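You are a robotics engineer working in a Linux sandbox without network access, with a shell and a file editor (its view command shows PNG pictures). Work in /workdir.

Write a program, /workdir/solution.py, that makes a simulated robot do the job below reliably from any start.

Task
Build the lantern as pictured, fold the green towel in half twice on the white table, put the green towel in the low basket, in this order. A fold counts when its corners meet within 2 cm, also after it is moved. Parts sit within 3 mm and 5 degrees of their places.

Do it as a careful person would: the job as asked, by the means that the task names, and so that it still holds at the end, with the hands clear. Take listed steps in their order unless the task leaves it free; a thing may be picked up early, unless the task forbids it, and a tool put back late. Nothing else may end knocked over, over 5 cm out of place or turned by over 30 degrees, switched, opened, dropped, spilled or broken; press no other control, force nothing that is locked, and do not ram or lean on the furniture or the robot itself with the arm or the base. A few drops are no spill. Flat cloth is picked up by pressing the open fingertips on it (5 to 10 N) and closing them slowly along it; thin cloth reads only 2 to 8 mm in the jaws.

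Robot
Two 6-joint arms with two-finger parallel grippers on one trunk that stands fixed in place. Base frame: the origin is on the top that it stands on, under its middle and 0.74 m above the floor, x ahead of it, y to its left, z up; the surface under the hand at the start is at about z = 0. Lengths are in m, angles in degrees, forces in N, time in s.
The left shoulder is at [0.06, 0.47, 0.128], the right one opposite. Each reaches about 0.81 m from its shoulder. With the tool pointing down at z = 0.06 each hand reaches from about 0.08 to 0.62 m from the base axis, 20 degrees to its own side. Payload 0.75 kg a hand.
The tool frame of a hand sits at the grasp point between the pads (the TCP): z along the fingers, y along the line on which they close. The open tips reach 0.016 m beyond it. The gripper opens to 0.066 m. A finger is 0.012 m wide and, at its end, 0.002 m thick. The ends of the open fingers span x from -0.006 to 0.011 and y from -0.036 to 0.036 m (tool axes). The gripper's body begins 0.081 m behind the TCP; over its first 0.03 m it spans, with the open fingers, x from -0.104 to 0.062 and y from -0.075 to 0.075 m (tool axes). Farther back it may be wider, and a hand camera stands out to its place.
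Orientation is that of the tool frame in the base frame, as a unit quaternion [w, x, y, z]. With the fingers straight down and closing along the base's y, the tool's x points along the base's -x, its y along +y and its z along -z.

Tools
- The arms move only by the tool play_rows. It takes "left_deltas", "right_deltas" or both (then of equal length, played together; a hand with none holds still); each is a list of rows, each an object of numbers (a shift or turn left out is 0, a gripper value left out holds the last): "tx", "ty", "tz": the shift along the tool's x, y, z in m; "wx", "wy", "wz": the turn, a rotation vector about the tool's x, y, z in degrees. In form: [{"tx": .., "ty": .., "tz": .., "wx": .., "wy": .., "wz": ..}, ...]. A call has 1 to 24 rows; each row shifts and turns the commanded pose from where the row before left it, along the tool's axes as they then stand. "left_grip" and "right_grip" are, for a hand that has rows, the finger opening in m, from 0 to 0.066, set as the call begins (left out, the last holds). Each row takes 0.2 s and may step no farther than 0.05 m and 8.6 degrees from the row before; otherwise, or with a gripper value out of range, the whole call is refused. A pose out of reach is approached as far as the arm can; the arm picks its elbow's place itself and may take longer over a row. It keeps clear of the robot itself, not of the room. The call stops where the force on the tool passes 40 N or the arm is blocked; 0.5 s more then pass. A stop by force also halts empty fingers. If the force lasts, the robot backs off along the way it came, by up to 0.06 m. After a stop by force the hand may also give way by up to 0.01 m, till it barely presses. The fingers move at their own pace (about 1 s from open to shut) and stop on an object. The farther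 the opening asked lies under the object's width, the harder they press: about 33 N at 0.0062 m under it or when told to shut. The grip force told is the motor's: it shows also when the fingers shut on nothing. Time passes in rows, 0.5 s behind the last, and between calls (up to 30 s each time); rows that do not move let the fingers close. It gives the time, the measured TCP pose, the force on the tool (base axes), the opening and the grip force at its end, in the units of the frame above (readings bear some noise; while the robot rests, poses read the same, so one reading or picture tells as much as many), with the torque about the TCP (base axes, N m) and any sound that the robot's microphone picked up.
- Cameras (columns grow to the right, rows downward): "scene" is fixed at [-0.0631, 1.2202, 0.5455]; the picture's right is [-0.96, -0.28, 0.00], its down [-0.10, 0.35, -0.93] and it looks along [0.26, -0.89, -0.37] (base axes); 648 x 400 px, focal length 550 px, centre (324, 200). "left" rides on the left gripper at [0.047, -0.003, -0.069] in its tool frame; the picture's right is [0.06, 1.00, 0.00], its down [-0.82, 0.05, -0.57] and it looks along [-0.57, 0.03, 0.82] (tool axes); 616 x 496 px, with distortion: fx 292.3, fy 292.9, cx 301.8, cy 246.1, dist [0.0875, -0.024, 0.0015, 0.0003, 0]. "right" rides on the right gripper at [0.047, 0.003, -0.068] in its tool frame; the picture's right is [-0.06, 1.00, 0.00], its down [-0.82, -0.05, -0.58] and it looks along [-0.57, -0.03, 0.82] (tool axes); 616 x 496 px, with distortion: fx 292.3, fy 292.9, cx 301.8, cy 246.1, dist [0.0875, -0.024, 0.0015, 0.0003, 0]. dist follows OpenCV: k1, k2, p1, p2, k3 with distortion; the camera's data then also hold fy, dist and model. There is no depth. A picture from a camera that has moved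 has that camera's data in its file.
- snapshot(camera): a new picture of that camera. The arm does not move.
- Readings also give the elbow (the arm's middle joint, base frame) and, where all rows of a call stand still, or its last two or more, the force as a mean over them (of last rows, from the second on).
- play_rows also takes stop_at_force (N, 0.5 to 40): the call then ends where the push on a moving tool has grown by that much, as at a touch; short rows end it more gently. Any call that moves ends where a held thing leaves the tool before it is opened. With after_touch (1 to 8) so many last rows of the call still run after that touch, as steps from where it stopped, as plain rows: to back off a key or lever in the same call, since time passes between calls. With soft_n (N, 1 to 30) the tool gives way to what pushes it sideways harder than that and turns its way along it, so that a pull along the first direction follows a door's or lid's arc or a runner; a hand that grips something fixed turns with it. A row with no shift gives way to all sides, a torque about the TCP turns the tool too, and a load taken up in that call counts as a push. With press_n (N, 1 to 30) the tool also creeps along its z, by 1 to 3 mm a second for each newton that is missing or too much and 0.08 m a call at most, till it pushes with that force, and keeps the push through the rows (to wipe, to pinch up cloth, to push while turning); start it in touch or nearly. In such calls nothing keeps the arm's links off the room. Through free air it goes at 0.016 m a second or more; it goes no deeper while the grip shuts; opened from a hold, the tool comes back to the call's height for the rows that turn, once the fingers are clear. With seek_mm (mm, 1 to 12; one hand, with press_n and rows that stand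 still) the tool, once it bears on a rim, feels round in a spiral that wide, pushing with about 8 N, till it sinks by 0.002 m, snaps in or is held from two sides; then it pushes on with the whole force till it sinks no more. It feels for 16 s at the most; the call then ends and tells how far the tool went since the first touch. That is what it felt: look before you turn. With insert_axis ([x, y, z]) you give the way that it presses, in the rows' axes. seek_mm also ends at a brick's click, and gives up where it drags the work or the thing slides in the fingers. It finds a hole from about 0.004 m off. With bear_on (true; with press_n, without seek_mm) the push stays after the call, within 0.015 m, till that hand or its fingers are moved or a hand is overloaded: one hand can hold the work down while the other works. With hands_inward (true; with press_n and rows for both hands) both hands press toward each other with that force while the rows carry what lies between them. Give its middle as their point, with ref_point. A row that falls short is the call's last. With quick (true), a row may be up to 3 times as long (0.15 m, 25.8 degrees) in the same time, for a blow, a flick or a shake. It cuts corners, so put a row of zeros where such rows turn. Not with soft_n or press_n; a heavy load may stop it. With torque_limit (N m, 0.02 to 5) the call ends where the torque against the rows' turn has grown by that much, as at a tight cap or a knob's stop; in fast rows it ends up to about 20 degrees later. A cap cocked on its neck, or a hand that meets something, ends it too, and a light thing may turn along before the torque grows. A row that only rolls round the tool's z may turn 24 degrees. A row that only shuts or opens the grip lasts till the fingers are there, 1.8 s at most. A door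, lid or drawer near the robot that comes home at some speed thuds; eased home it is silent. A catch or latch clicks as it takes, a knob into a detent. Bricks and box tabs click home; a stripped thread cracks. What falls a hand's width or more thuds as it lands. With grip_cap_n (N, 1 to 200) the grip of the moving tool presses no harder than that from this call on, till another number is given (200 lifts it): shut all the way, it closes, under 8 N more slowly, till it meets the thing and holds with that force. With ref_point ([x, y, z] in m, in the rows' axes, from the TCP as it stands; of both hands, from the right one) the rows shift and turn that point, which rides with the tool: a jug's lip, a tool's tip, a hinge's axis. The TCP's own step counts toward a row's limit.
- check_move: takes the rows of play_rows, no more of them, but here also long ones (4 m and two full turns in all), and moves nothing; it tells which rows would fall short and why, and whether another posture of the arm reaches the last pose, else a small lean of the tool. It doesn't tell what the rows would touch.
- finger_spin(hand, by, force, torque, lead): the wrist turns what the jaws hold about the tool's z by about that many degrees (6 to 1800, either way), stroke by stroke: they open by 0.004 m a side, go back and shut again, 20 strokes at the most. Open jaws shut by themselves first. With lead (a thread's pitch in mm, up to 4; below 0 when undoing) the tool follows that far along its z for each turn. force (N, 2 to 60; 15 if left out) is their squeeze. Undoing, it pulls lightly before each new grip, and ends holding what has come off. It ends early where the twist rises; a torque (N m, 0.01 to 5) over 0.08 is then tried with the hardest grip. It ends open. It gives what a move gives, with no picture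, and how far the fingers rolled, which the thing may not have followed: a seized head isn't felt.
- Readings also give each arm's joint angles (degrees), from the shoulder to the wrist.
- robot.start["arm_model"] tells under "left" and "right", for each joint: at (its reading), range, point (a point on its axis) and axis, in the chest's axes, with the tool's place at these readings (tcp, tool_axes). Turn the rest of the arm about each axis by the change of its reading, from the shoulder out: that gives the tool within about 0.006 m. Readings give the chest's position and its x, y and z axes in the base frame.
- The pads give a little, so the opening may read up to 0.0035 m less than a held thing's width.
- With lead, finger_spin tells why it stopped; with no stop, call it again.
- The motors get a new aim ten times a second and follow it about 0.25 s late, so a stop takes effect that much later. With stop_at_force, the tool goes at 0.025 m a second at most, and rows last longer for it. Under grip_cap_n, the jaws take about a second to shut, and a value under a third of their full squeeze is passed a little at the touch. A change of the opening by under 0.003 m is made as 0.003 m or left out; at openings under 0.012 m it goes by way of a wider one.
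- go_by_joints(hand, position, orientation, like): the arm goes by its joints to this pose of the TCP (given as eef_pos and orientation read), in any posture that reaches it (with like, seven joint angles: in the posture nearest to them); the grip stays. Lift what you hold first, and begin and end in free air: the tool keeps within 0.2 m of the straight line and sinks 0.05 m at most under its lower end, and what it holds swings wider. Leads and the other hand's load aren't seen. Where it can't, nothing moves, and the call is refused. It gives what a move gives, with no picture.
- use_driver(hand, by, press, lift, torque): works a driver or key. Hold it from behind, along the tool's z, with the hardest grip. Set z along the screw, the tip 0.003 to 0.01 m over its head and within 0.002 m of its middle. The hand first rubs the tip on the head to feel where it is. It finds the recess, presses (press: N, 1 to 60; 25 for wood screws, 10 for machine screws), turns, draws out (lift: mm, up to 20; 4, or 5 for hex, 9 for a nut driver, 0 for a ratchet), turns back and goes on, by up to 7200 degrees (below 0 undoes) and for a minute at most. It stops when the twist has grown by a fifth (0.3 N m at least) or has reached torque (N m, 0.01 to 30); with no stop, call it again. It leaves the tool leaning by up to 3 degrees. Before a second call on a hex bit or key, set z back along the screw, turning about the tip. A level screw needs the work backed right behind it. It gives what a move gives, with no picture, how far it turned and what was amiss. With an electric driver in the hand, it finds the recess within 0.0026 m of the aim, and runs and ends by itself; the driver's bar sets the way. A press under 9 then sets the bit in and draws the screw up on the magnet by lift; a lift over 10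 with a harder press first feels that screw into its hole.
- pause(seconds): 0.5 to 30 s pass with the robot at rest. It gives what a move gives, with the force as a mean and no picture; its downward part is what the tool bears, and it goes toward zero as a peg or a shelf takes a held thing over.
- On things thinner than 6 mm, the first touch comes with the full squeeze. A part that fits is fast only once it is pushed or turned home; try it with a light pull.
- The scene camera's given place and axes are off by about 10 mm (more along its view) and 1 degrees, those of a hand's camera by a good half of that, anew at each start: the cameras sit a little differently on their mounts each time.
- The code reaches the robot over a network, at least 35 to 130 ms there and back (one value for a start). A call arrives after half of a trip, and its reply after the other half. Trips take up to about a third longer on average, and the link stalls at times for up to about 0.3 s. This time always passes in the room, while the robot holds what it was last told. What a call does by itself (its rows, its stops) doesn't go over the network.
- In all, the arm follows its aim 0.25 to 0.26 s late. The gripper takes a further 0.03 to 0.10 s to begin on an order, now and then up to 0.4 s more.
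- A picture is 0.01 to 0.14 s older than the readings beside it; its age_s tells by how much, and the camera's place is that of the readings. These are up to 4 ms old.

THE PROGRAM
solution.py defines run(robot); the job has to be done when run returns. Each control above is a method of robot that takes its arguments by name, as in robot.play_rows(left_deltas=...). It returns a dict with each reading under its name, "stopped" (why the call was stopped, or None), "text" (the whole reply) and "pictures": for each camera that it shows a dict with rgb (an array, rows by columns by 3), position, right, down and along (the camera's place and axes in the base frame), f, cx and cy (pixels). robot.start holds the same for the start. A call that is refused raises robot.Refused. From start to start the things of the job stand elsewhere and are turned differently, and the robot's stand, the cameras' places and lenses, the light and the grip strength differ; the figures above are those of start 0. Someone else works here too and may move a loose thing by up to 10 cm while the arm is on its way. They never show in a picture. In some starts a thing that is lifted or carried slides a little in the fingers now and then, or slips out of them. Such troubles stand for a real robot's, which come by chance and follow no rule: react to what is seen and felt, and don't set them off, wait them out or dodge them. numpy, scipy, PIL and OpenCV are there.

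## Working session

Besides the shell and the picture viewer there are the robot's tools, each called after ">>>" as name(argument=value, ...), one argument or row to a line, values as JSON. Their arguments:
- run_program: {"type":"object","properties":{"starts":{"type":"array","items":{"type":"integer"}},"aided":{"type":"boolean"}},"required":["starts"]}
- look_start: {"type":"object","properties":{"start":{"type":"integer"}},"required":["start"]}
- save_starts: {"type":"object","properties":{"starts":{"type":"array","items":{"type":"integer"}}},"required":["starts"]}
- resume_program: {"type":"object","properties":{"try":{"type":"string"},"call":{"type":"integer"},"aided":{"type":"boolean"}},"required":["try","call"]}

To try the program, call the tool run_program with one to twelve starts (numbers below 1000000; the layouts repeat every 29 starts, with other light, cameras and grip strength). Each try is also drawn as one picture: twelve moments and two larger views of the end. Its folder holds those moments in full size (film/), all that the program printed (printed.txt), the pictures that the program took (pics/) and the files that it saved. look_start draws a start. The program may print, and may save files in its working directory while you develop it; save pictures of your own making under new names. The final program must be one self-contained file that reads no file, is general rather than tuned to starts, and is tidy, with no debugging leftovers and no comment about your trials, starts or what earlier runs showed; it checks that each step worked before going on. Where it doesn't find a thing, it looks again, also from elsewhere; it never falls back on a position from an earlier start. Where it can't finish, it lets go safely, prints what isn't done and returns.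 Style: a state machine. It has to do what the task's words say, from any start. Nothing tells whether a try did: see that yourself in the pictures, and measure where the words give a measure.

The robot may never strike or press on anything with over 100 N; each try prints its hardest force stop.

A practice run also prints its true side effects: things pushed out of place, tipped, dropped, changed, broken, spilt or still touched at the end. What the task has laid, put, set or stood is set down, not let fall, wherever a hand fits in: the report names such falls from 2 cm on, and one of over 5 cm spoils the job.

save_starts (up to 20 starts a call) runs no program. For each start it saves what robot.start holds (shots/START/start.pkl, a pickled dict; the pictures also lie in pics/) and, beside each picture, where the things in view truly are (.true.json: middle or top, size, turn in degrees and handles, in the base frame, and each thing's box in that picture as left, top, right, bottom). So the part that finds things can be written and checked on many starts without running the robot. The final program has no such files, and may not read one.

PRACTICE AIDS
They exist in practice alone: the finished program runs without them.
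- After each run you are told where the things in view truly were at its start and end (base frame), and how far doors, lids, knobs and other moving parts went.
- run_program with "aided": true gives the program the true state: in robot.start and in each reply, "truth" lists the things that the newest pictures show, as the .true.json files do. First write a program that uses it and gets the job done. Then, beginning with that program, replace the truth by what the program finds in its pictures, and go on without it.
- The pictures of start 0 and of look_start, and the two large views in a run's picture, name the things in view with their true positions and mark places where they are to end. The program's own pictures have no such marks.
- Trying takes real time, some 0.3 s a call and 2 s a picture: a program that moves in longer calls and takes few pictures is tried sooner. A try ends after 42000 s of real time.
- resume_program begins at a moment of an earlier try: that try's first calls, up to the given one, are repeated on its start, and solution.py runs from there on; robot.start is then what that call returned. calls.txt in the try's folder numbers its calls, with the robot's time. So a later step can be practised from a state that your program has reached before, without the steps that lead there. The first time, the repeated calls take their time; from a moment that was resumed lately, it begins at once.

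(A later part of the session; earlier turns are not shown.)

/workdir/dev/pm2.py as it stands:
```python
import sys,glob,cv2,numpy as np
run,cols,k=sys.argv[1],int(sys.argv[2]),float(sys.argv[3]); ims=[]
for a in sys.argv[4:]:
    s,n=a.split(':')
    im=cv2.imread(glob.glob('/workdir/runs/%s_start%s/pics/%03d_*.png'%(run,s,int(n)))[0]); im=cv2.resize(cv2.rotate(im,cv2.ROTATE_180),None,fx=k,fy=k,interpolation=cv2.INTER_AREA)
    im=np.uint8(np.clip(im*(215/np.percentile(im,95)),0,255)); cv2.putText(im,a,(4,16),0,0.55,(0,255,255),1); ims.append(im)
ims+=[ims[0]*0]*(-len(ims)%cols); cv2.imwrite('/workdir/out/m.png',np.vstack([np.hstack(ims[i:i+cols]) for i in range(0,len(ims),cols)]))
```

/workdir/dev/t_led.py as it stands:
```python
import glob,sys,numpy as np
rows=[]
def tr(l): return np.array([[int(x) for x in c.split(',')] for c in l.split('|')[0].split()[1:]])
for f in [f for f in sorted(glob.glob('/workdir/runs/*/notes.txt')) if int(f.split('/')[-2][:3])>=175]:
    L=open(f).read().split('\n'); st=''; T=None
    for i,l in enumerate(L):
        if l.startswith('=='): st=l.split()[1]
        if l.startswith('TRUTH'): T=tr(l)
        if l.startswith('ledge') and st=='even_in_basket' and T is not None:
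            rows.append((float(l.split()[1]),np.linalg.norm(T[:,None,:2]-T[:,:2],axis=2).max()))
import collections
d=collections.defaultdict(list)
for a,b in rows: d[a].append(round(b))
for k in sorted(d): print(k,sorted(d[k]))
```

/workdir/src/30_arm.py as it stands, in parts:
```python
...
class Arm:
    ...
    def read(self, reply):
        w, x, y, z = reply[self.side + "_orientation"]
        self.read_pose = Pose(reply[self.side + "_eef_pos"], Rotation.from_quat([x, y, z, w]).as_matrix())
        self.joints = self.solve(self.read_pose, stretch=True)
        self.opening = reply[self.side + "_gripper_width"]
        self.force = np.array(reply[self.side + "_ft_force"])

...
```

```bash
cd /workdir && cat > dev/t_stat.py <<'E'
import glob,sys,numpy as np
np.set_printoptions(precision=1,suppress=True,linewidth=200)
def tr(l): return np.array([[int(x) for x in c.split(',')] for c in l.split('|')[0].split()[1:5]])
S={}
for f in sorted(glob.glob('/workdir/runs/*/notes.txt')):
    name=f.split('/')[-2]
    if int(name[:3])<int(sys.argv[1]): continue
    L=open(f).read().split('\n'); st=''; T=None; d={}
    for l in L:
        if l.startswith('=='):
            new=l.split()[1]
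            if T is not None:
                if st=='fold_twice': d['F2']=T
                if new=='pick_up_towel' and 'PRE' not in d: d['PRE']=T
                if st=='lay_in_basket': d['LAY']=T
                if new=='finish' and 'LAY' in d: d['END']=T
            st=new
        if l.startswith('TRUTH'): T=tr(l)
    if 'LAY' in d and 'PRE' in d: S[name]=d
def rel(T,k):
    e=T-T[0]
    # short (inward from open end), out (toward open side)
    return np.c_[e[:,0],e[:,1]] if k in('LAY','END') else np.c_[e[:,1],-e[:,0]]
def M(T): return np.linalg.norm(T[:,None,:2]-T[:,:2],axis=2).max()
for n,d in S.items():
    print(n[:3],n[9:].ljust(4),' | '.join('%s s%3d%4d%4d o%3d%4d%4d M%2d'%(k,*rel(d[k],k)[1:,0],*rel(d[k],k)[1:,1],M(d[k])) for k in ('F2','PRE','LAY','END') if k in d))
for k in ('F2','PRE','LAY','END'):
    A=np.array([rel(d[k],k) for d in S.values() if k in d and M(d[k])<40])
    print(k,len(A),'short',A[:,:,0].mean(0),A[:,:,0].std(0),'out',A[:,:,1].mean(0),A[:,:,1].std(0),'3-2',(A[:,3]-A[:,2]).mean(0),(A[:,3]-A[:,2]).std(0),'3-1',(A[:,3]-A[:,1]).mean(0),(A[:,3]-A[:,1]).std(0))
E
python3 dev/t_stat.py 150
```

```text
150 255  PRE s-12 -13  -1 o -8  -8   5 M17 | LAY s -5  -4  13 o -1  -6   8 M22 | END s -5  -3   6 o -2  -6   7 M15
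155 283  F2 s-12 -13  -3 o -2  -6  -9 M14 | PRE s-11 -15 -21 o -3  -6 -11 M23 | LAY s -9  -5 -10 o -2  -3  -7 M12 | END s -9  -5 -10 o -2  -3  -7 M12
155 286  F2 s-11 -19  -5 o  2  -2  -4 M19 | PRE s-14 -20 -17 o  2  -4  -1 M20 | LAY s -6  -3   5 o  7   3   6 M11 | END s -6  -3   5 o  7   3   6 M11
155 290  F2 s-13  -4   4 o  3  -2 -18 M27 | PRE s-13  -4   4 o  3  -2 -18 M27 | LAY s -6   3  14 o  0  -5 -18 M26 | END s -6   3  14 o  0  -5 -18 M26
155 291  F2 s-13 -10   2 o -6  -9  -5 M15 | PRE s-14 -11  -5 o -7  -8  -6 M15 | LAY s -8  -1   1 o -8 -10  -4 M11 | END s -8  -1   1 o -8 -10  -4 M11
155 292  F2 s-11 -12   3 o  0  -2   0 M15 | PRE s-10 -13   1 o -1  -2   1 M14 | LAY s -8  -4  12 o  0  -1   6 M20 | END s -8  -4   6 o  0  -1   6 M15
155 293  F2 s-11 -10  10 o 10   0   3 M22 | PRE s-18 -20  -6 o  5  -3   5 M20 | LAY s-10 -14   4 o  9  -5   2 M19 | END s-12 -14  -1 o  6  -7   0 M15
155 294  F2 s-12  -9   5 o  4  -1  -2 M18 | PRE s-13 -10  -3 o  4  -2  -3 M13 | LAY s -5  -6   3 o  7  -2   1 M10 | END s -5  -6   3 o  7  -2   1 M10
155 295  F2 s-12  -9  16 o  1  -5  13 M30 | PRE s-14 -11   2 o  0  -6  16 M25 | LAY s-14 -11   6 o -4 -12  12 M29 | END s-15 -11   3 o -4 -11  13 M27
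155 296  F2 s-12 -13  -6 o -1  -8 -11 M15 | PRE s-12 -14  -5 o -1  -6  -4 M15 | LAY s -8  -7  -1 o  0  -7  -5 M 9 | END s -8  -7  -1 o  0  -7  -5 M 9
155 297  F2 s -8 -19   2 o  6   0  -4 M21 | PRE s-10 -21  -2 o  6   0   2 M21 | LAY s -3  -6  12 o  7   3   4 M18 | END s -4  -8   4 o  8   2   2 M12
155 299  F2 s-12  -3   4 o -3  -5 -13 M18 | PRE s-12  -2   0 o -5  -6 -10 M13 | LAY s-15  -1   3 o -8  -7 -10 M18 | END s-15   0   4 o -8  -6  -9 M19
175 290  F2 s-11 -11   2 o -1  -2   2 M13 | PRE s-11 -11  -2 o -2  -2   2 M11 | LAY s-12 -14  -5 o -3  -5   0 M14 | END s-12 -14  -5 o -3  -5   0 M14
175 295  F2 s-12   1   5 o -2   2   3 M17 | PRE s-11  -1   0 o -5   4   5 M14 | LAY s -4  12  18 o -4   6  11 M26 | END s -4  12  13 o -5   8  11 M23
175 299  F2 s-11   2  17 o -1  -3   3 M28 | PRE s-11   1  17 o -1  -1   7 M29 | LAY s-12   2  22 o  0   0   0 M34 | END s-16  -5   8 o -2  -1   0 M24
175 311  F2 s-14  -1   8 o  2   5   4 M22 | PRE s-14  -2   2 o  0   6   7 M17 | LAY s -8  -4  -1 o  1   0   4 M 8 | END s -8  -4  -1 o  1   0   4 M 8
175 323  F2 s -7 -10   4 o  6   2  -3 M14 | PRE s -8 -11   1 o  6   4   4 M12 | LAY s  4  -1   8 o  0  -3  -6 M10 | END s  4  -1   8 o  0  -3  -6 M10
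175 326  F2 s-12  -7  -1 o  2   3  -7 M14 | PRE s-13  -7  -7 o  1   3  -2 M13 | LAY s -1   4  12 o  5   7   4 M13 | END s -1   4   9 o  5   7   4 M10
175 327  F2 s-14  -4   1 o -5  -2  -2 M15 | PRE s-13  -4  -3 o -5  -1  -2 M13 | LAY s-10  -1   3 o -4  -2   2 M14 | END s-10  -2  -1 o -6  -3   1 M11
175 329  F2 s-10  -6   1 o  2  -3  -3 M12 | PRE s-10  -6   1 o  2  -3  -3 M12 | LAY s  1   2  13 o  0  -5  -4 M13 | END s  2   3   7 o  0  -4  -5 M 8
175 331  F2 s-13 -10  -1 o  2   0  -6 M14 | PRE s-14 -10  -5 o  2   2  -1 M14 | LAY s-10  -8   0 o  2   3   0 M10 | END s-10  -8   0 o  2   3   0 M10
175 332  F2 s-13 -11  -6 o  2   1  -2 M13 | PRE s-13 -11  -6 o  2   1  -2 M13 | LAY s-10  -9  -2 o  5   7   3 M11 | END s-10  -9  -2 o  5   7   3 M11
175 340  F2 s-10 -14  -2 o  2   1   0 M14 | PRE s -9 -14  -8 o  2   2   1 M14 | LAY s-11 -11   0 o  3   5   8 M12 | END s-11 -11   0 o  3   5   8 M12
175 352  F2 s-11  -7  17 o  1 -17 -11 M30 | PRE s-11 -16  10 o  0 -18 -10 M27 | LAY s -8  -4  15 o -1 -19  -8 M24 | END s -8  -4   5 o -1 -19 -12 M19
176 334  F2 s-10 -16   0 o  3   3  -3 M17 | PRE s-10 -16  -5 o  1   5   3 M16 | LAY s -8  -8   6 o  1   4   4 M14 | END s -9  -9  -3 o  2   5   3 M10
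176 335  F2 s-12  -7   7 o -1   1   5 M19 | PRE s-13 -12  -5 o -4  -1   6 M13 | LAY s -8  -1   6 o -2   3  11 M19 | END s -7   0   3 o -3   2  10 M16
176 337  F2 s-10  -9   2 o  2   2   7 M13 | PRE s-10  -9   2 o  2   2   7 M13 | LAY s -6  -2   9 o  3   5  11 M17 | END s -6  -2   9 o  3   5  11 M17
176 338  F2 s -9 -18  -5 o -3  -9  -4 M20 | PRE s -9 -18  -5 o -3 -10  -3 M20 | LAY s -7  -6  11 o -4 -10   1 M20 | END s -7  -6   7 o -4 -10   1 M17
176 339  F2 s-14 -15  -7 o -7 -13 -21 M22 | PRE s-14 -18  -7 o -5  -7  -7 M19 | LAY s -8  -7   3 o -3  -4  -1 M11 | END s -8  -7   3 o -3  -4  -1 M11
176 341  F2 s-11   2   4 o -1  -1  -2 M15 | PRE s-12   6   3 o -2   4   3 M18 | LAY s -7   2   8 o  1   1   8 M16 | END s -7   0   3 o  0   2   8 M12
176 342  F2 s-11  -8  -3 o  0   1   2 M11 | PRE s-11  -8  -3 o  0   1   2 M11 | LAY s -6   1   6 o  2   6   8 M13 | END s -6   1   6 o  2   6   8 M13
176 343  F2 s-13 -15   2 o -5 -13 -25 M25 | PRE s-13 -15   2 o -4  -9  -6 M17 | LAY s -8  -6  13 o  0  -5  -5 M21 | END s -9  -8   4 o -2  -6  -7 M13
176 344  F2 s-11 -11   1 o  0  -3   1 M12 | PRE s-11 -11   1 o  0  -3   1 M12 | LAY s -9  -2   9 o -1   0   4 M18 | END s -8  -3   3 o -1   0   5 M12
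176 345  F2 s-16  -4   1 o -8 -10 -20 M20 | PRE s-17  -3   0 o -8  -5 -11 M18 | LAY s-14   4   8 o -9  -4 -11 M22 | END s-12   6   7 o-12  -3 -11 M20
176 346  F2 s-11 -11  -8 o -3  -2  -6 M11 | PRE s-11 -11  -8 o -3  -2  -6 M11 | LAY s -6  -1   4 o -2  -1   1 M10 | END s -6  -1   4 o -2  -1   1 M10
177 336  F2 s 47  24  25 o -3 -13   2 M47 | PRE s 46  27  15 o  2 -10  11 M46 | LAY s 64  48  40 o  2   2   8 M64 | END s 64  48  40 o  2   2   8 M64
197 362  F2 s-11  -5   1 o -1  -1   1 M12 | PRE s-11  -5   1 o -1  -1   1 M12 | LAY s -8   3   9 o -2  -1   0 M17 | END s -7   2  48 o -4   1  -3 M55
197 366  F2 s-11  -7  -5 o -4  -3  -3 M11 | PRE s-11  -7  -5 o -4  -3  -3 M11 | LAY s -7   4  10 o -1   2   4 M17 | END s -7   1   2 o -2   1   3 M10
197 371  F2 s-11  -2   7 o -3   6  10 M22 | PRE s-11  -3  -1 o -5   5  10 M18 | LAY s -8   1   7 o -2   8  14 M21 | END s -8   1   7 o -2   8  14 M21
201 371  PRE s -9  -3   3 o  5   4  10 M13 | LAY s -5  -2   7 o  5   1   6 M12 | END s -7  -4  -6 o  4   0   4 M 8
209 372  F2 s-11 -13  -2 o -1  -3   0 M13 | PRE s-11 -13  -2 o -1  -3   0 M13 | LAY s -6  -4   9 o  0  -3   4 M15 | END s -7  -5   2 o  0  -3   4 M 9
209 373  F2 s-11 -12  11 o -2  -4  -6 M23 | PRE s-11 -14  -2 o -6  -8  -7 M16 | LAY s -7 -11  -1 o  2  -2  -5 M11 | END s -7 -11  -1 o  2  -2  -5 M11
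209 374  F2 s -9 -19   2 o  2   0   4 M21 | PRE s-11 -21 -26 o  1  -3   2 M26 | LAY s -6  -7  -1 o  6   9  13 M13 | END s -6  -7  -1 o  6   9  13 M13
209 381  F2 s -8 -15  -9 o  0  -7  -3 M16 | PRE s -8 -15  -9 o  0  -7  -3 M16 | LAY s -7  -8  -1 o  4   0   7 M 9 | END s -7  -8  -1 o  4   0   7 M 9
209 384  F2 s -7 -13   1 o  5   3   5 M14 | PRE s-10 -15  -2 o  4   2   5 M15 | LAY s -4  -5   9 o  5   6  11 M14 | END s -3  -6   1 o  4   5   9 M 9
209 387  F2 s-11 -11   5 o -2  -7   2 M18 | PRE s-11 -14  -2 o -7 -10   4 M18 | LAY s -8 -13   2 o -2  -9   3 M19 | END s -8 -13  -2 o -1 -10   3 M17
209 388  F2 s-10  -4   1 o -1  14  13 M17 | PRE s-10  -4   1 o -1  14  13 M17 | LAY s-13  -3   4 o -5  15  19 M29 | END s-13  -3   4 o -5  15  19 M29
209 389  F2 s-10 -19  -2 o  3  -2  -3 M19 | PRE s-11 -24 -12 o  4  -2  -1 M24 | LAY s -6  -5   7 o  3   2   3 M13 | END s -7 -10  -1 o  3   3   2 M10
209 390  F2 s -9 -12  -5 o -5  -7  -6 M13 | PRE s-10 -12  -5 o -6  -5   3 M13 | LAY s -9  -6  -1 o -5  -4   5 M12 | END s -9  -6  -1 o -5  -4   5 M12
209 391  F2 s-14  -2   0 o -7   2   3 M17 | PRE s-13  -3  -3 o-12   5   5 M19 | LAY s -8  -2   0 o-10   0   1 M13 | END s -8  -2   0 o-10   0   1 M13
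227 404  F2 s -7 -16  -1 o  4   3   6 M16 | PRE s-10 -20  -6 o  3   1   6 M20 | LAY s -7 -10   7 o -4   5  11 M20 | END s -7 -10   7 o -4   5  11 M20
227 405  F2 s-12 -15  -3 o -6  -4  -3 M15 | PRE s-12 -15  -3 o -6  -4  -3 M15 | LAY s -5 -12  -1 o -5  -2   9 M15 | END s -5 -12  -1 o -5  -2   9 M15
227 406  F2 s -8  -9  -7 o  2   0   1 M 9 | PRE s -8  -9  -7 o  2   0   1 M 9 | LAY s  0 -16 -14 o -2   1   4 M16 | END s  0 -16 -14 o -2   1   4 M16
227 407  F2 s -9 -14   8 o -1  -3  -6 M22 | PRE s -9 -14  -3 o  0  -4  -6 M14 | LAY s  3  -5   5 o  7  12   7 M13 | END s  3  -5   5 o  7  12   7 M13
227 410  F2 s -7 -17   0 o  6   3   5 M17 | PRE s -9 -18  -8 o  4   1   6 M18 | LAY s 10  -7   7 o 30  29  31 M31 | END s 10  -7   7 o 30  29  31 M31
227 411  F2 s -8 -17  -4 o -1   2   8 M17 | PRE s -7 -18  -7 o -2   1   8 M18 | LAY s 17   6   8 o  6  15  19 M20 | END s 17   6   8 o  6  15  19 M20
227 413  F2 s -9 -13  -7 o -1  -3   1 M13 | PRE s -9 -13  -7 o -1  -3   1 M13 | LAY s-166-185-176 o-16 -14  -5 M185 | END s-166-185-176 o-16 -14  -5 M185
230 1025 F2 s-12  -5  -1 o-16   0   0 M20 | PRE s-12  -5  -1 o-16   0   0 M20 | LAY s -1   3  12 o -9   7  10 M23 | END s -1   3  12 o -9   7  10 M23
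230 1034 F2 s-13 -12   2 o -7  -2   2 M17 | PRE s-13 -11  -2 o -8  -2   3 M15 | LAY s -8 -18  -8 o -7  -2   4 M18 | END s -8 -18  -8 o -7  -2   4 M18
230 329  F2 s-13 -14   1 o-12  -4   3 M20 | PRE s-10 -13  -2 o-14  -4   4 M19 | LAY s -9  -8   5 o-10  -1  11 M25 | END s -9  -8   5 o-10  -1  11 M25
230 345  F2 s-12 -16 -10 o  3  -5  -6 M16 | PRE s-12 -16 -11 o  3  -4  -3 M16 | LAY s -6  -4   2 o  2  -5  -2 M 8 | END s -6  -4   2 o  2  -5  -2 M 8
230 423  F2 s-10 -11  -6 o  1  -1   1 M11 | PRE s-10 -11  -6 o  1  -1   1 M11 | LAY s -7  -6   0 o -1  -1   5 M 9 | END s -7  -6   0 o -1  -1   5 M 9
230 425  F2 s-10  -3   7 o -3  -5  -4 M17 | PRE s-10  -3   1 o -4  -4  -4 M11 | LAY s -3   0  10 o  1  -4   0 M13 | END s -3   0  10 o  1  -4   0 M13
231 1025 F2 s-11  -4   2 o -8  -2  -2 M14 | PRE s-11  -4   2 o -8  -2  -2 M14 | LAY s -9  -1  13 o -8   0   3 M24 | END s -9  -2   2 o -9  -1   4 M17
232 329  F2 s-11 -16   2 o -3 -15 -13 M21 | PRE s-12 -17  -3 o -2 -10  -9 M19 | LAY s -6  -3  16 o  1  -7  -2 M22 | END s -7  -4   5 o  0  -8  -5 M13
F2 62 short [  0.  -10.9 -10.1   1. ] [0.  1.9 5.5 5.9] out [ 0.  -0.9 -2.3 -2.1] [0.  4.4 5.1 7.4] 3-2 [11.1  0.2] [6.  5.3] 3-1 [11.9 -1.1] [6.4 7.8]
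PRE 64 short [  0.  -11.3 -11.   -3.2] [0.  2.  6.2 6.2] out [ 0.  -1.7 -2.   0.2] [0.  4.6 4.9 6.1] 3-2 [7.8 2.2] [5.7 5.2] 3-1 [8.1 1.9] [6.5 7.3]
LAY 63 short [ 0.  -6.3 -4.1  5.6] [0.  5.1 5.6 6.6] out [ 0.  -0.1  0.1  3.7] [0.  5.9 7.1 7.7] 3-2 [9.6 3.6] [5.2 5.4] 3-1 [11.9  3.8] [7.7 7.8]
END 62 short [ 0.  -6.4 -4.6  2.6] [0.  5.3 5.6 5.2] out [ 0.  -0.3  0.1  3.5] [0.  6.1 7.2 7.9] 3-2 [7.2 3.4] [4.3 5.5] 3-1 [9.1 3.8] [6.4 8.1]
```

```bash
cd /workdir && grep -n "even_up(OPEN_END.*FLOOR\|^FIRST_AIM" final_*.py | cut -c1-200; python3 dev/t_led.py; cat > dev/t_stat1.py <<'E'
import glob,sys,numpy as np
np.set_printoptions(precision=1,suppress=True,linewidth=200)
def tr(l): return np.array([[int(x) for x in c.split(',')] for c in l.split('|')[0].split()[1:5]])
R=[]
for f in sorted(glob.glob('/workdir/runs/*/notes.txt')):
    name=f.split('/')[-2]
    if int(name[:3])<int(sys.argv[1]): continue
    L=open(f).read().split('\n'); st=''; T=None; d={}; mis=''
    for l in L:
        if l.startswith('=='):
            new=l.split()[1]
            if T is not None:
                if new=='fold_twice': d['F1']=T; d['mis']=mis
                if st=='fold_twice': d['F2']=T
            st=new
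        if l.startswith('TRUTH'): T=tr(l)
        if l.startswith('misfit left'): mis=l[12:]
        if l.startswith('shut') and st=='fold_twice': d['w']=l.split()[1]
        if l.startswith('shut') and st=='fold_once': d['w1']=l[5:]
    if 'F1' in d and 'F2' in d:
        a,b=d['F1'],d['F2']
        R.append([*(a[1]-a[0])[:2],*(a[2]-a[3])[:2],*(b[1]-b[0])[:2],*(b[2]-b[3])[:2],*(b[3]-b[0])[:2]])
        print(name[:3],name[9:].ljust(4),'left at',a[3,:2],np.array(R[-1]),d.get('w1'),d.get('w'),d['mis'])
R=np.array(R); R=R[np.abs(R).max(1)<40]; print(R.mean(0),R.std(0)); print(np.round(np.corrcoef(R.T),1))
E
python3 dev/t_stat1.py 155
```

```text
final_154.py:1516:FIRST_AIM, SECOND_AIM = {"left": (0.022, 0.011), "right": (0.032, 0.016)}, {"left": (0.016, -0.004)}
final_165.py:1518:FIRST_AIM, SECOND_AIM = {"left": (0.022, 0.011), "right": (0.032, 0.016)}, {"left": (0.016, 0.0)}
final_165.py:2219:        return "even_in_basket" if self.towel.even_up(OPEN_END, Basket.FLOOR) else "finish"
final_166.py:1518:FIRST_AIM, SECOND_AIM = {"left": (0.022, 0.011), "right": (0.032, 0.016)}, {"left": (0.016, -0.002)}
final_166.py:2219:        return "even_in_basket" if self.towel.even_up(OPEN_END, Basket.FLOOR) else "finish"
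final_167.py:1519:FIRST_AIM, SECOND_AIM = {"left": (0.022, 0.011), "right": (0.032, 0.016)}, {"left": (0.016, -0.002)}
final_167.py:2218:        return "even_in_basket" if self.towel.even_up(OPEN_END, Basket.FLOOR) else "finish"
final_178.py:1519:FIRST_AIM, SECOND_AIM = {"left": (0.019, 0.01), "right": (0.032, 0.015)}, {"left": (0.024, -0.001)}
final_178.py:2231:        return "even_in_basket" if self.towel.even_up(OPEN_END, Basket.FLOOR) else "finish"
final_187.py:1519:FIRST_AIM, SECOND_AIM = {"left": (0.019, 0.01), "right": (0.032, 0.015)}, {"left": (0.0225, -0.001)}
final_187.py:2228:        return "even_in_basket" if self.towel.even_up(OPEN_END, Basket.FLOOR) else "finish"
final_214.py:1536:FIRST_AIM, SECOND_AIM = {"left": (0.019, 0.01), "right": (0.032, 0.015)}, {"left": (0.0235, -0.001)}
final_214.py:2259:        return "even_in_basket" if self.towel.even_up(OPEN_END, Basket.FLOOR) else "finish"
final_220.py:1540:FIRST_AIM, SECOND_AIM = {"left": (0.019, 0.01), "right": (0.032, 0.015)}, {"left": (0.0235, -0.001)}
final_220.py:2265:        return "even_in_basket" if self.towel.even_up(OPEN_END, 0.0175, Basket.FLOOR) else "finish"
final_228.py:1541:FIRST_AIM, SECOND_AIM = {"left": (0.019, 0.01), "right": (0.032, 0.015)}, {"left": (0.0235, -0.001)}
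final_228.py:2270:        return "even_in_basket" if self.towel.even_up(OPEN_END, 0.0175, Basket.FLOOR) else "finish"
-3.0 [14]
4.0 [16, 21]
6.0 [13]
7.0 [9, 10, 24]
8.0 [9, 10, 10, 12, 13, 186]
9.0 [9, 9, 10, 11, 13, 18, 19]
10.0 [10, 10, 13, 14, 29]
11.0 [8, 10, 11, 13, 15, 17, 24]
12.0 [10, 11, 13, 17]
13.0 [10, 12, 13, 14, 17, 17, 22, 23]
14.0 [10, 12, 13, 15, 16, 16]
15.0 [13, 19, 19]
16.0 [14, 14, 21, 25]
17.0 [14, 15, 16, 17, 19, 20, 32]
18.0 [13, 16, 18, 19]
19.0 [16, 17, 20, 20]
20.0 [23, 25, 27]
21.0 [22]
23.0 [22, 22]
24.0 [24]
25.0 [25]
26.0 [29]
28.0 [27]
29.0 [34]
155 283  left at [190 287] [  1 -12  -5 -12   2 -12  -3 -10   9  -3] 8.3 4.2 5.4 [ -2. -10.] [  1.9 -11.3]
155 286  left at [196 288] [  0 -11  -3 -11  -2 -11  -2 -14   4  -5] 4.2 4.2 6.7 [ -1. -11.] [  1.  -12.9]
155 290  left at [215 291] [ -2 -11 -15 -15  -3 -13 -16  -8  18   4] 2.9 4.1 6.1 [ -4. -12.] [ -8.1 -18.2]
155 291  left at [191 298] [  6 -14  -6 -15   6 -13   4 -12   5   2] 8.8 4.2 6.6 [ -4. -14.] [ -1.1 -16.3]
155 292  left at [203 296] [  0 -10  -4 -12   0 -11   2 -15   0   3] 8.2 4.1 6.5 [-1. -8.] [ 2.  -9.3]
155 293  left at [195 294] [ -8 -11  -4 -10 -10 -11   3 -20  -3  10] 7.0 4.2 7.6 [-2. -7.] [-0.1 -9.3]
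155 294  left at [196 285] [ -2 -12  -5 -10  -4 -12  -1 -14   2   5] 3.9 4.0 6.6 [ -4. -11.] [ -1.1 -13.2]
155 295  left at [188 344] [ -1 -12  -5 -13  -1 -12  18 -25 -13  16] 3.2 6.2 6.2 [ -2. -11.] [  0.9 -12.2]
155 296  left at [195 288] [  1 -12  -5 -12   1 -12  -3  -7  11  -6] 8.0 4.0 4.8 [ -4. -10.] [ -1.  -13.3]
155 297  left at [194 287] [ -6  -8  -7  -9  -6  -8  -4 -21   4   2] 2.9 4.3 7.2 [-6. -8.] [  0.  -11.1]
155 298  left at [191 282] [ -2 -10  -5 -10  -1 -10  -2 -16   7 -11] 7.0 6.2 7.8 [-5. -8.] [ -2.1 -10.8]
155 299  left at [182 283] [  2 -11  -8 -11   3 -12  -8  -7  13   4] 4.1 5.9 7.1 [-5. -8.] [ -2.1 -12.2]
175 290  left at [195 289] [  1 -11  -3 -11   1 -11   4 -13  -2   2] 7.8 5.5 7.5 [-1. -9.] [  1.9 -11.5]
175 295  left at [190 346] [  2 -11  -4 -13   2 -12   1  -4  -3   5] 7.6 6.2 7.1 [ -1. -10.] [  0.9 -11.1]
175 299  left at [182 295] [  0 -10  -4 -13   1 -11   6 -15  -3  17] 8.1 4.1 6.9 [ -4. -11.] [ -0.1 -11.2]
175 311  left at [182 281] [ -2 -14 -11 -15  -2 -14  -1  -9  -4   8] 8.1 7.0 7.8 [-10. -14.] [ -8.1 -16.3]
175 323  left at [197 285] [ -6  -7  -9  -8  -6  -7  -5 -14   3   4] 3.2 4.2 6.9 [-4. -6.] [-2.1 -9.3]
175 326  left at [195 289] [ -1 -12 -13 -16  -2 -12 -10  -6   7  -1] 2.7 6.2 7.2 [ -4. -12.] [-10.1 -15.2]
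175 327  left at [192 288] [  4 -14  -6 -14   5 -14   0  -5   2   1] 7.0 4.2 5.8 [ -3. -13.] [  1.9 -16.3]
175 329  left at [203 454] [ -2 -10  -4  -9  -2 -10   0  -7   3   1] 2.9 4.7 12.6 [ 1. -7.] [  4.9 -10.3]
175 331  left at [194 294] [  0 -13  -9 -12  -2 -13  -6  -9   6  -1] 4.0 4.2 6.6 [ -5. -11.] [ -1.  -13.7]
175 332  left at [192 290] [  0 -14  -9 -12  -2 -13  -3  -5   2  -6] 3.8 3.8 6.8 [ -5. -11.] [ -1.1 -13.2]
175 340  left at [192 286] [ -2 -10  -5 -11  -2 -10  -1 -12   0  -2] 8.0 4.2 8.0 [-2. -8.] [-0.1 -9.2]
175 352  left at [198 291] [ -1 -11  -3 -13  -1 -11   6 -24  11  17] 8.4 4.2 5.3 [ -1. -11.] [  0.9 -11.9]
176 334  left at [185 290] [ -3 -10  -8 -11  -3 -10  -6 -16   3   0] 2.7 6.1 11.6 [-3. -8.] [ -1.1 -11.2]
176 335  left at [192 290] [  1 -12  -8 -12   1 -12   4 -14  -5   7] 7.0 4.7 7.0 [ -6. -13.] [ -4.1 -14.2]
176 337  left at [192 340] [ -1 -10  -3 -12  -2 -10   5 -11  -7   2] 8.1 4.0 7.4 [ -2. -10.] [  0.9 -12.4]
176 338  left at [194 451] [  3  -9   4  -8   3  -9   5 -13   4  -5] 5.5 3.9 9.4 [ 7. -6.] [11.9 -9.1]
176 339  left at [186 288] [  6 -14  -9 -12   7 -14  -8  -8  21  -7] 7.5 4.2 4.8 [ -5. -11.] [ -1.1 -13.7]
176 341  left at [190 290] [  1 -12  -7 -13   1 -11  -1  -2   2   4] 7.7 4.2 7.3 [ -4. -12.] [ -1.1 -12.2]
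176 342  left at [195 298] [ -1 -12  -3 -14   0 -11   1  -5  -2  -3] 8.3 4.2 7.0 [ -2. -14.] [ -0.1 -14.3]
176 343  left at [194 296] [  3 -13  -8 -14   5 -13 -12 -17  25   2] 7.4 4.1 6.3 [ -4. -12.] [ -2.1 -14.2]
176 344  left at [195 291] [  0 -11  -5 -12   0 -11   4 -12  -1   1] 8.2 3.9 7.4 [ -4. -10.] [ -2.1 -12.1]
176 345  left at [204 458] [  8 -18  -7 -16   8 -16 -10  -5  20   1] 2.6 4.0 6.4 [ -2. -13.] [  1.9 -18.3]
176 346  left at [197 291] [  3 -10  -6 -11   3 -11  -4  -3   6  -8] 6.6 4.0 6.6 [ -4. -11.] [ 1.  -9.7]
177 336  left at [182 274] [  0  48  13 -21   3  47  15  -1  -2  25] None 7.0 [-1.  1.] [-1.  1.]
197 362  left at [199 288] [  1 -11  -4 -11   1 -11   2  -6  -1   1] 2.9 4.0 6.5 [-3. -8.] [  1.9 -10.2]
197 366  left at [195 340] [  4 -11   1 -12   4 -11   0  -2   3  -5] 6.9 4.0 6.6 [  2. -10.] [  5.9 -12.3]
197 371  left at [195 291] [  3 -11  -4 -13   3 -11   4  -9 -10   7] 6.3 5.9 7.6 [ -2. -13.] [ -1.1 -15. ]
209 372  left at [197 291] [  1 -10  -1 -10   1 -11   3 -11   0  -2] 8.0 4.2 6.5 [ 1. -7.] [ 3.  -8.4]
209 373  left at [189 288] [  2 -11  -1 -12   2 -11  -2 -23   6  11] 6.1 3.8 5.7 [ 1. -9.] [  2.9 -10.5]
209 374  left at [196 440] [ -1  -9   2  -8  -2  -9   4 -21  -4   2] 4.0 4.0 6.8 [ 3. -7.] [ 9.  -9.1]
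209 381  left at [198 293] [ 0 -8  1 -9  0 -8  4 -6  3 -9] 7.8 4.4 6.5 [ 2. -8.] [ 3.  -9.9]
209 384  left at [200 294] [ -4  -6  -1  -9  -5  -7   2 -14  -5   1] 4.4 4.0 11.2 [ 1. -7.] [ 4.9 -8.2]
209 387  left at [193 445] [  2 -11  -7 -11   2 -11   9 -16  -2   5] 3.0 6.5 7.2 [-1. -9.] [ -0.1 -10.4]
209 388  left at [190 265] [  2 -11  -2 -13   1 -10  -1  -5 -13   1] 6.8 4.3 5.0 [ -1. -11.] [  1.9 -12.2]
209 389  left at [193 293] [ -1 -10  -4  -9  -3 -10  -1 -17   3  -2] 5.8 4.5 7.7 [-3. -7.] [  1.  -10.7]
209 390  left at [188 292] [  6  -9  -1 -13   5  -9   1  -7   6  -5] 6.7 4.3 6.7 [ -1. -13.] [  2.  -15.1]
209 391  left at [198 293] [  7 -14  -3 -14   7 -14   1  -2  -3   0] 6.4 5.2 7.0 [ -2. -14.] [  1.9 -14.3]
227 404  left at [201 288] [ -3  -8   0  -7  -4  -7   3 -15  -6  -1] 2.7 4.2 10.6 [-2. -8.] [ 3.1 -9.3]
227 405  left at [194 292] [  7 -11  -1 -10   6 -12   1 -12   3  -3] 2.9 5.4 7.2 [ 1. -8.] [ 2. -9.]
227 406  left at [197 292] [-2 -8 -1 -9 -2 -8  1 -2 -1 -7] 8.6 4.2 7.6 [ 1. -9.] [ 4.  -9.3]
227 407  left at [191 307] [  0  -8  -2 -10   1  -9  -3 -22   6   8] 7.3 4.7 6.5 [-1. -9.] [ 1.  -9.2]
227 410  left at [194 287] [ -4  -6  -1  -8  -6  -7   2 -17  -5   0] 2.6 4.0 10.4 [ 1. -6.] [  4.9 -10.2]
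227 411  left at [201 347] [  1  -7   1  -9   1  -8   6 -13  -8  -4] 4.1 4.3 10.3 [ 6. -5.] [ 6.9 -7.1]
227 413  left at [197 294] [  1  -9   0 -10   1  -9   4  -6  -1  -7] 8.4 4.2 12.6 [ 1. -8.] [ 3.  -9.1]
230 1025 left at [195 450] [ 15 -12  22 -18  16 -12   0  -4   0  -1] 4.0 4.3 6.2 [  2. -10.] [ 3.  -9.2]
230 1034 left at [192 459] [  8 -12  17 -16   7 -13   4 -14  -2   2] 2.6 4.1 7.4 [ 1. -8.] [ 4.9 -9. ]
230 329  left at [196 454] [ 11 -12  18 -25  12 -13   7 -15  -3   1] 2.5 5.0 7.2 [ 3. -7.] [ 3.9 -8.3]
230 345  left at [205 461] [ -1 -11  -3 -10  -3 -12  -1  -6   6 -10] 4.2 4.2 7.3 [ 2. -8.] [ 6.1 -9.5]
230 423  left at [193 292] [  0 -10  -1 -12  -1 -10   2  -5  -1  -6] 6.6 4.0 7.6 [  1. -11.] [  3.9 -12.9]
230 425  left at [192 457] [  2  -9  40 -23   3 -10   1 -10   4   7] 3.5 6.7 6.2 [-1. -9.] [ 2.9 -9. ]
231 1025 left at [195 451] [  8 -10  -2 -13   8 -11   0  -6   2   2] None 7.1 [  2. -10.] [ 3.  -9.2]
232 329  left at [224 459] [  3 -11  -1 -12   3 -11   2 -18  13   2] 3.2 4.3 6.8 [  0. -10.] [  5.  -11.4]
[  1.1 -10.8  -3.1 -11.9   0.9 -10.9   0.2 -11.2   2.1   0.7] [4.  2.1 6.1 2.8 4.4 1.9 5.3 6.  7.4 6. ]
[[ 1.  -0.5  0.5 -0.6  1.  -0.5  0.   0.3  0.2 -0.1]
 [-0.5  1.   0.2  0.6 -0.5  0.9  0.2 -0.3 -0.3 -0.1]
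 [ 0.5  0.2  1.  -0.3  0.5  0.1  0.4 -0.  -0.3 -0.1]
 [-0.6  0.6 -0.3  1.  -0.6  0.7  0.1 -0.2 -0.1 -0.2]
 [ 1.  -0.5  0.5 -0.6  1.  -0.5  0.   0.3  0.2 -0.1]
 [-0.5  0.9  0.1  0.7 -0.5  1.   0.3 -0.3 -0.4 -0.1]
 [ 0.   0.2  0.4  0.1  0.   0.3  1.  -0.3 -0.7  0.3]
 [ 0.3 -0.3 -0.  -0.2  0.3 -0.3 -0.3  1.   0.1 -0.5]
 [ 0.2 -0.3 -0.3 -0.1  0.2 -0.4 -0.7  0.1  1.  -0.2]
 [-0.1 -0.1 -0.1 -0.2 -0.1 -0.1  0.3 -0.5 -0.2  1. ]]
```

```bash
cd /workdir && for d in runs/214_* runs/220_* runs/228_* runs/233_*; do echo "$d: $(cat $d/printed.txt | cut -c1-70 | tr '\n' '|')"; done; cat dev/t_tugs.py | head -30; cat dev/tugb.py | head -30
```

```text
runs/214_start392: place_foot: the foot has been moved|pick_part: the fingers have missed the band|Done.|
runs/214_start393: fit_part: stopped in row 6 (left hand): the held thing left the tool|check_part: the glass does not sit in its place|pick_part: the glass has been moved|pick_part: stopped in row 3 (left hand): the force on the tool passed |pick_part: stopped in row 3 (left hand): the force on the tool passed |pick_part: stopped in row 3 (left hand): the force on the tool passed |pick_part: stopped in row 3 (left hand): the force on the tool passed |pick_part: stopped in row 3 (left hand): the force on the tool passed |pick_part: stopped in row 3 (left hand): the force on the tool passed |pick_part: stopped in row 3 (left hand): the force on the tool passed |pick_part: stopped in row 3 (left hand): the force on the tool passed |pick_part: stopped in row 3 (left hand): the force on the tool passed |pick_part: stopped in row 3 (left hand): the force on the tool passed |pick_part: stopped in row 3 (left hand): the force on the tool passed |pick_part: stopped in row 3 (left hand): the force on the tool passed |pick_part: stopped in row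 3 (left hand): the force on the tool passed |pick_part: stopped in row 3 (left hand): the force on the tool passed |Not done: the lantern's glass is not in its place; the lantern's band |
runs/214_start394: survey: some of the lantern's parts are not in sight|survey: some of the lantern's parts are not in sight|Done.|
runs/214_start395: Done.|
runs/214_start396: pick_part: the glass has been moved|check_part: the crown does not sit in its place|check_part: the crown does not sit in its place|Done.|
runs/214_start397: pick_part: the tealight has been moved|pick_part: the fingers do not get down beside the glass|pick_part: the fingers have missed the band|pick_part: the fingers have missed the band|pick_up_towel: the lowest layer is not in the hold|pick_up_towel: the lowest layer is not in the hold|Done.|
runs/214_start398: Done.|
runs/214_start399: pick_part: the cup has been moved|Done.|
runs/214_start400: fit_part: stopped in row 5 (left hand): the held thing left the tool|check_part: the glass does not sit in its place|pick_part: the glass has been moved|Done.|
runs/214_start401: pick_part: the fingers have missed the band|pick_part: stopped in row 3 (left hand): the held thing left the tool|Done.|
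runs/214_start402: pick_part: the fingers have missed the band|fit_part: stopped in row 4 (left hand): the held thing left the tool|check_part: the crown does not sit in its place|pick_part: the crown has been moved|even_in_basket: the fingers find nothing to rest on|Not done: the corners of the towel are not seen to meet|
runs/214_start403: fold_once: the fingers have missed the towel|check_fold: the corners do not meet|open_fold: the fingers have missed the towel|Done.|
runs/220_start404: pick_part: the fingers have missed the band|pick_part: the fingers have missed the band|Done.|
runs/220_start405: Done.|
runs/220_start406: pick_part: the fingers do not get down beside the glass|pick_part: stopped in row 4 (left hand): the held thing left the tool|put_back: stopped in row 1 (left hand): the held thing left the tool|pick_part: the fingers have missed the band|Done.|
runs/220_start407: pick_part: the cup has been moved|pick_part: the fingers have missed the band|Done.|
runs/220_start408: pick_part: the fingers have missed the band|put_back: stopped in row 2 (left hand): the held thing left the tool|Done.|
runs/220_start409: pick_part: the cup has been moved|fit_part: stopped in row 7 (left hand): the held thing left the tool|check_part: the glass does not sit in its place|pick_part: the glass has been moved|pick_up_towel: the fingers have not caught all layers|pick_up_towel: the lowest layer is not in the hold|Done.|
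runs/220_start410: pick_up_towel: the lowest layer is not in the hold|Done.|
runs/220_start411: Done.|
runs/220_start412: pick_part: the fingers have missed the band|pick_part: the fingers have missed the band|pick_part: stopped in row 2 (left hand): the held thing left the tool|pick_part: the band has been moved|pick_part: the fingers have missed the band|pick_part: the band is not held as it should be|pick_part: the fingers have missed the band|pick_part: the fingers have missed the band|pick_part: the fingers have missed the band|pick_part: the fingers have missed the band|pick_part: the fingers have missed the band|fit_part: stopped in row 9 (left hand): the held thing left the tool|check_part: the band does not sit in its place|pick_part: the band is not in sight|check_part: the band does not sit in its place|pick_part: the band is not in sight|check_part: the band does not sit in its place|Not done: the lantern's band is not in its place; the lantern's crown |
runs/220_start413: Done.|
runs/220_start414: pick_part: the fingers have missed the band|Done.|
runs/220_start415: pick_part: the fingers have missed the band|pick_part: the band is not held as it should be|put_back: stopped in row 1 (left hand): the held thing left the tool|pick_part: the band has been moved|Done.|
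runs/228_start416: Done.|
runs/228_start417: place_foot: stopped in row 6 (left hand): the held thing left the tool|place_foot: the foot has been moved|pick_part: the fingers have missed the band|pick_part: stopped in row 5 (left hand): the held thing left the tool|Done.|
runs/228_start418: pick_part: the cup has been moved|Done.|
runs/228_start419: pick_part: the fingers have missed the band|Done.|
runs/228_start420: Done.|
runs/228_start421: check_part: the tealight does not sit in its place|pick_part: the fingers have missed the band|Done.|
runs/228_start422: Done.|
runs/228_start423: survey: some of the lantern's parts are not in sight|survey: some of the lantern's parts are not in sight|Done.|
runs/228_start424: fit_part: the tealight does not go in|even_in_basket: the fingers find nothing to rest on|Done.|
runs/228_start425: pick_part: the tealight has been moved|pick_part: the glass is not held as it should be|put_back: stopped in row 1 (left hand): the held thing left the tool|pick_part: stopped in row 3 (left hand): the held thing left the tool|check_fold: the corners do not meet|open_fold: the fingers have missed the towel|check_fold: the corners do not meet|open_fold: the fingers have missed the towel|check_fold: the corners do not meet|open_fold: the fingers have missed the towel|check_fold: a corner of the fold is not to be seen|check_fold: a corner of the fold is not to be seen|check_fold: a corner of the fold is not to be seen|Not done: the towel is not folded twice; the towel is not in the baske|
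runs/228_start426: pick_part: the fingers do not get down beside the glass|Done.|
runs/228_start427: Done.|
runs/233_start428: pick_part: the fingers have missed the band|Done.|
runs/233_start429: Done.|
runs/233_start430: pick_part: the glass has been moved|Done.|
runs/233_start431: fit_part: stopped in row 3 (left hand): the force on the tool passed i|Done.|
runs/233_start432: place_foot: stopped in row 5 (left hand): the held thing left the tool|fit_part: the tealight does not go in|Done.|
runs/233_start433: pick_part: the fingers have missed the band|pick_part: the fingers have missed the band|pick_part: stopped in row 5 (left hand): the held thing left the tool|pick_part: the fingers have missed the band|Done.|
runs/233_start434: pick_part: the fingers have missed the band|fit_part: the crown is not held as it should be|Done.|
runs/233_start435: fold_once: the fingers have missed the towel|fold_twice: the fingers have missed the towel|Done.|
runs/233_start436: pick_part: the tealight has been moved|Done.|
runs/233_start437: pick_part: the fingers have missed the band|Done.|
runs/233_start438: fit_part: the tealight does not go in|pick_part: the fingers have missed the band|pick_up_towel: the fingers have not caught all layers|pick_up_towel: the fingers have not caught all layers|pick_up_towel: the fingers have not caught all layers|pick_up_towel: the fingers have not caught all layers|Done.|
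runs/233_start439: pick_part: the fingers have missed the band|pick_part: the crown has been moved|Done.|
import glob,re,sys,numpy as np
rows=[]
for f in sorted(sum([glob.glob('/workdir/runs/%s_*/notes.txt'%a) for a in sys.argv[1:]],[])):
    L=open(f).read().split('\n'); st=''; T=None
    def tr(l): return np.array([[int(x) for x in c.split(',')] for c in l.split('|')[0].split()[1:]])
    for i,l in enumerate(L):
        if l.startswith('=='): st=l.split()[1]
        if l.startswith('ledge'): ledge=float(l.split()[1])
        if l.startswith('TRUTH'): T=tr(l)
        if l.startswith('tips') and T is not None and st!='even_side':
            v=[float(x) for x in re.findall(r'-?\d+\.\d*',l)]; nx=[tr(m) for m in L[i:i+5] if m.startswith('TRUTH')]
            if not nx: continue
            ax=0 if st=='even_in_basket' else 1; p=-(T[:,ax]-T[0,ax]); d=-(nx[0]-T)[:,ax]
            rows.append((st,v[2],'%s z%.1f F%.0f L%d p%s  moved %s'%(f.split('/')[-2].replace('_start',':'),v[2],v[5],ledge,p[1:],d)))
for r in sorted(rows): print(r[0][5:8],r[2])
# the tug in the basket
def tug(job,corner,o,d,pin,lean,follow):
    T=job.towel; H=T.hands; arm=T.right; aside=-0.022
    note('VAR',o/MM,d/MM,pin/MM,lean,follow)
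    p=Pinch(arm,corner.inward+45,-90,aside,0,o)
    frame,rim=H.sight_edge(p,corner,4,[(0.01,aside,lean)])
    edge=frame.outward(np.array([edge_at(rim,aside),aside,0])); 
    tip=edge+p.along*pin
    def pose(z,opening,shift=0.0): return p.pose(at_height(tip,z)+p.gape(opening,lean)+p.along*shift,lean)
    note('edge',edge/MM,'clear',H.basket.clearance(pose(0.01,o).outward(hand_hull(o)))/MM)
    q=pose(0.016,o)
    arm.play(arm.line(q.shifted(UP*0.03)),o)
    z=H.touch(arm,q.outward(TIPS),q.R,o); z0=(arm.target.outward(TIPS)-p.gape(o,lean))[2]
    note('tips',z0/MM,arm.force)
    H.narrow(arm,o-d,pose(z0,o-d,(1-follow)*d/2),0.007)
    note('shut',arm.opening/MM); tr(job,'')
    H.narrow(arm,o-d,arm.target.shifted(UP*0.04),0.005)
    tr(job,'')
    return Corner(frame.p,corner.inward)
def _go(job):
    T=job.towel; H=T.hands; b=H.basket
    sp=Spread([H.look_at(b.middle + direction(b.turn) * end) for end in (-0.1, 0.04)], 0.02).measure()
    c=sp.corners[3]; tr(job,''); note('VARc',c.tip/MM,c.inward,sp.turn)
    c=Corner(at_height(c.tip,0.023),sp.turn-45)
    for v in VARS[START]:
        H.inspect(T.right,c); c=tug(job,c,*v); c.tip[2]=0.023
    H.inspect(T.right,c)
Job.check_basket=_go
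A=(0.03,0.013,0.006,17,1); B=(0.04,0.02,0.006,13,1)
VARS={253:[A,A],255:[B,B],257:[B,B],264:[A,A],261:[A,A],256:[B],262:[A]}
```

```bash
cd /workdir && for s in 214_start402 228_start424; do echo $s $(ls runs/$s/pics | grep png | tail -10 | tr '\n' ' '); done; sed -n '/^541 /,/^573 /p' runs/233_start435/calls.txt | cut -c1-160; tail -5 runs/233_start435/calls.txt | cut -c1-300; python3 dev/pm2.py 233 3 0.9 435:541 435:559 435:572 432:546 432:562 434:483
```

```text
214_start402 484_right.png 485_right.png 487_right.png 503_right.png 506_right.png 508_right.png 515_right.png 517_right.png 519_right.png 520_right.png
228_start424 454_right.png 456_right.png 457_right.png 459_right.png 478_right.png 481_right.png 488_right.png 490_right.png 492_right.png 493_right.png
520 857.5 s snapshot
521 857.9 s snapshot
522 859.1 s play_rows
523 864.0 s play_rows
524 865.2 s play_rows
```

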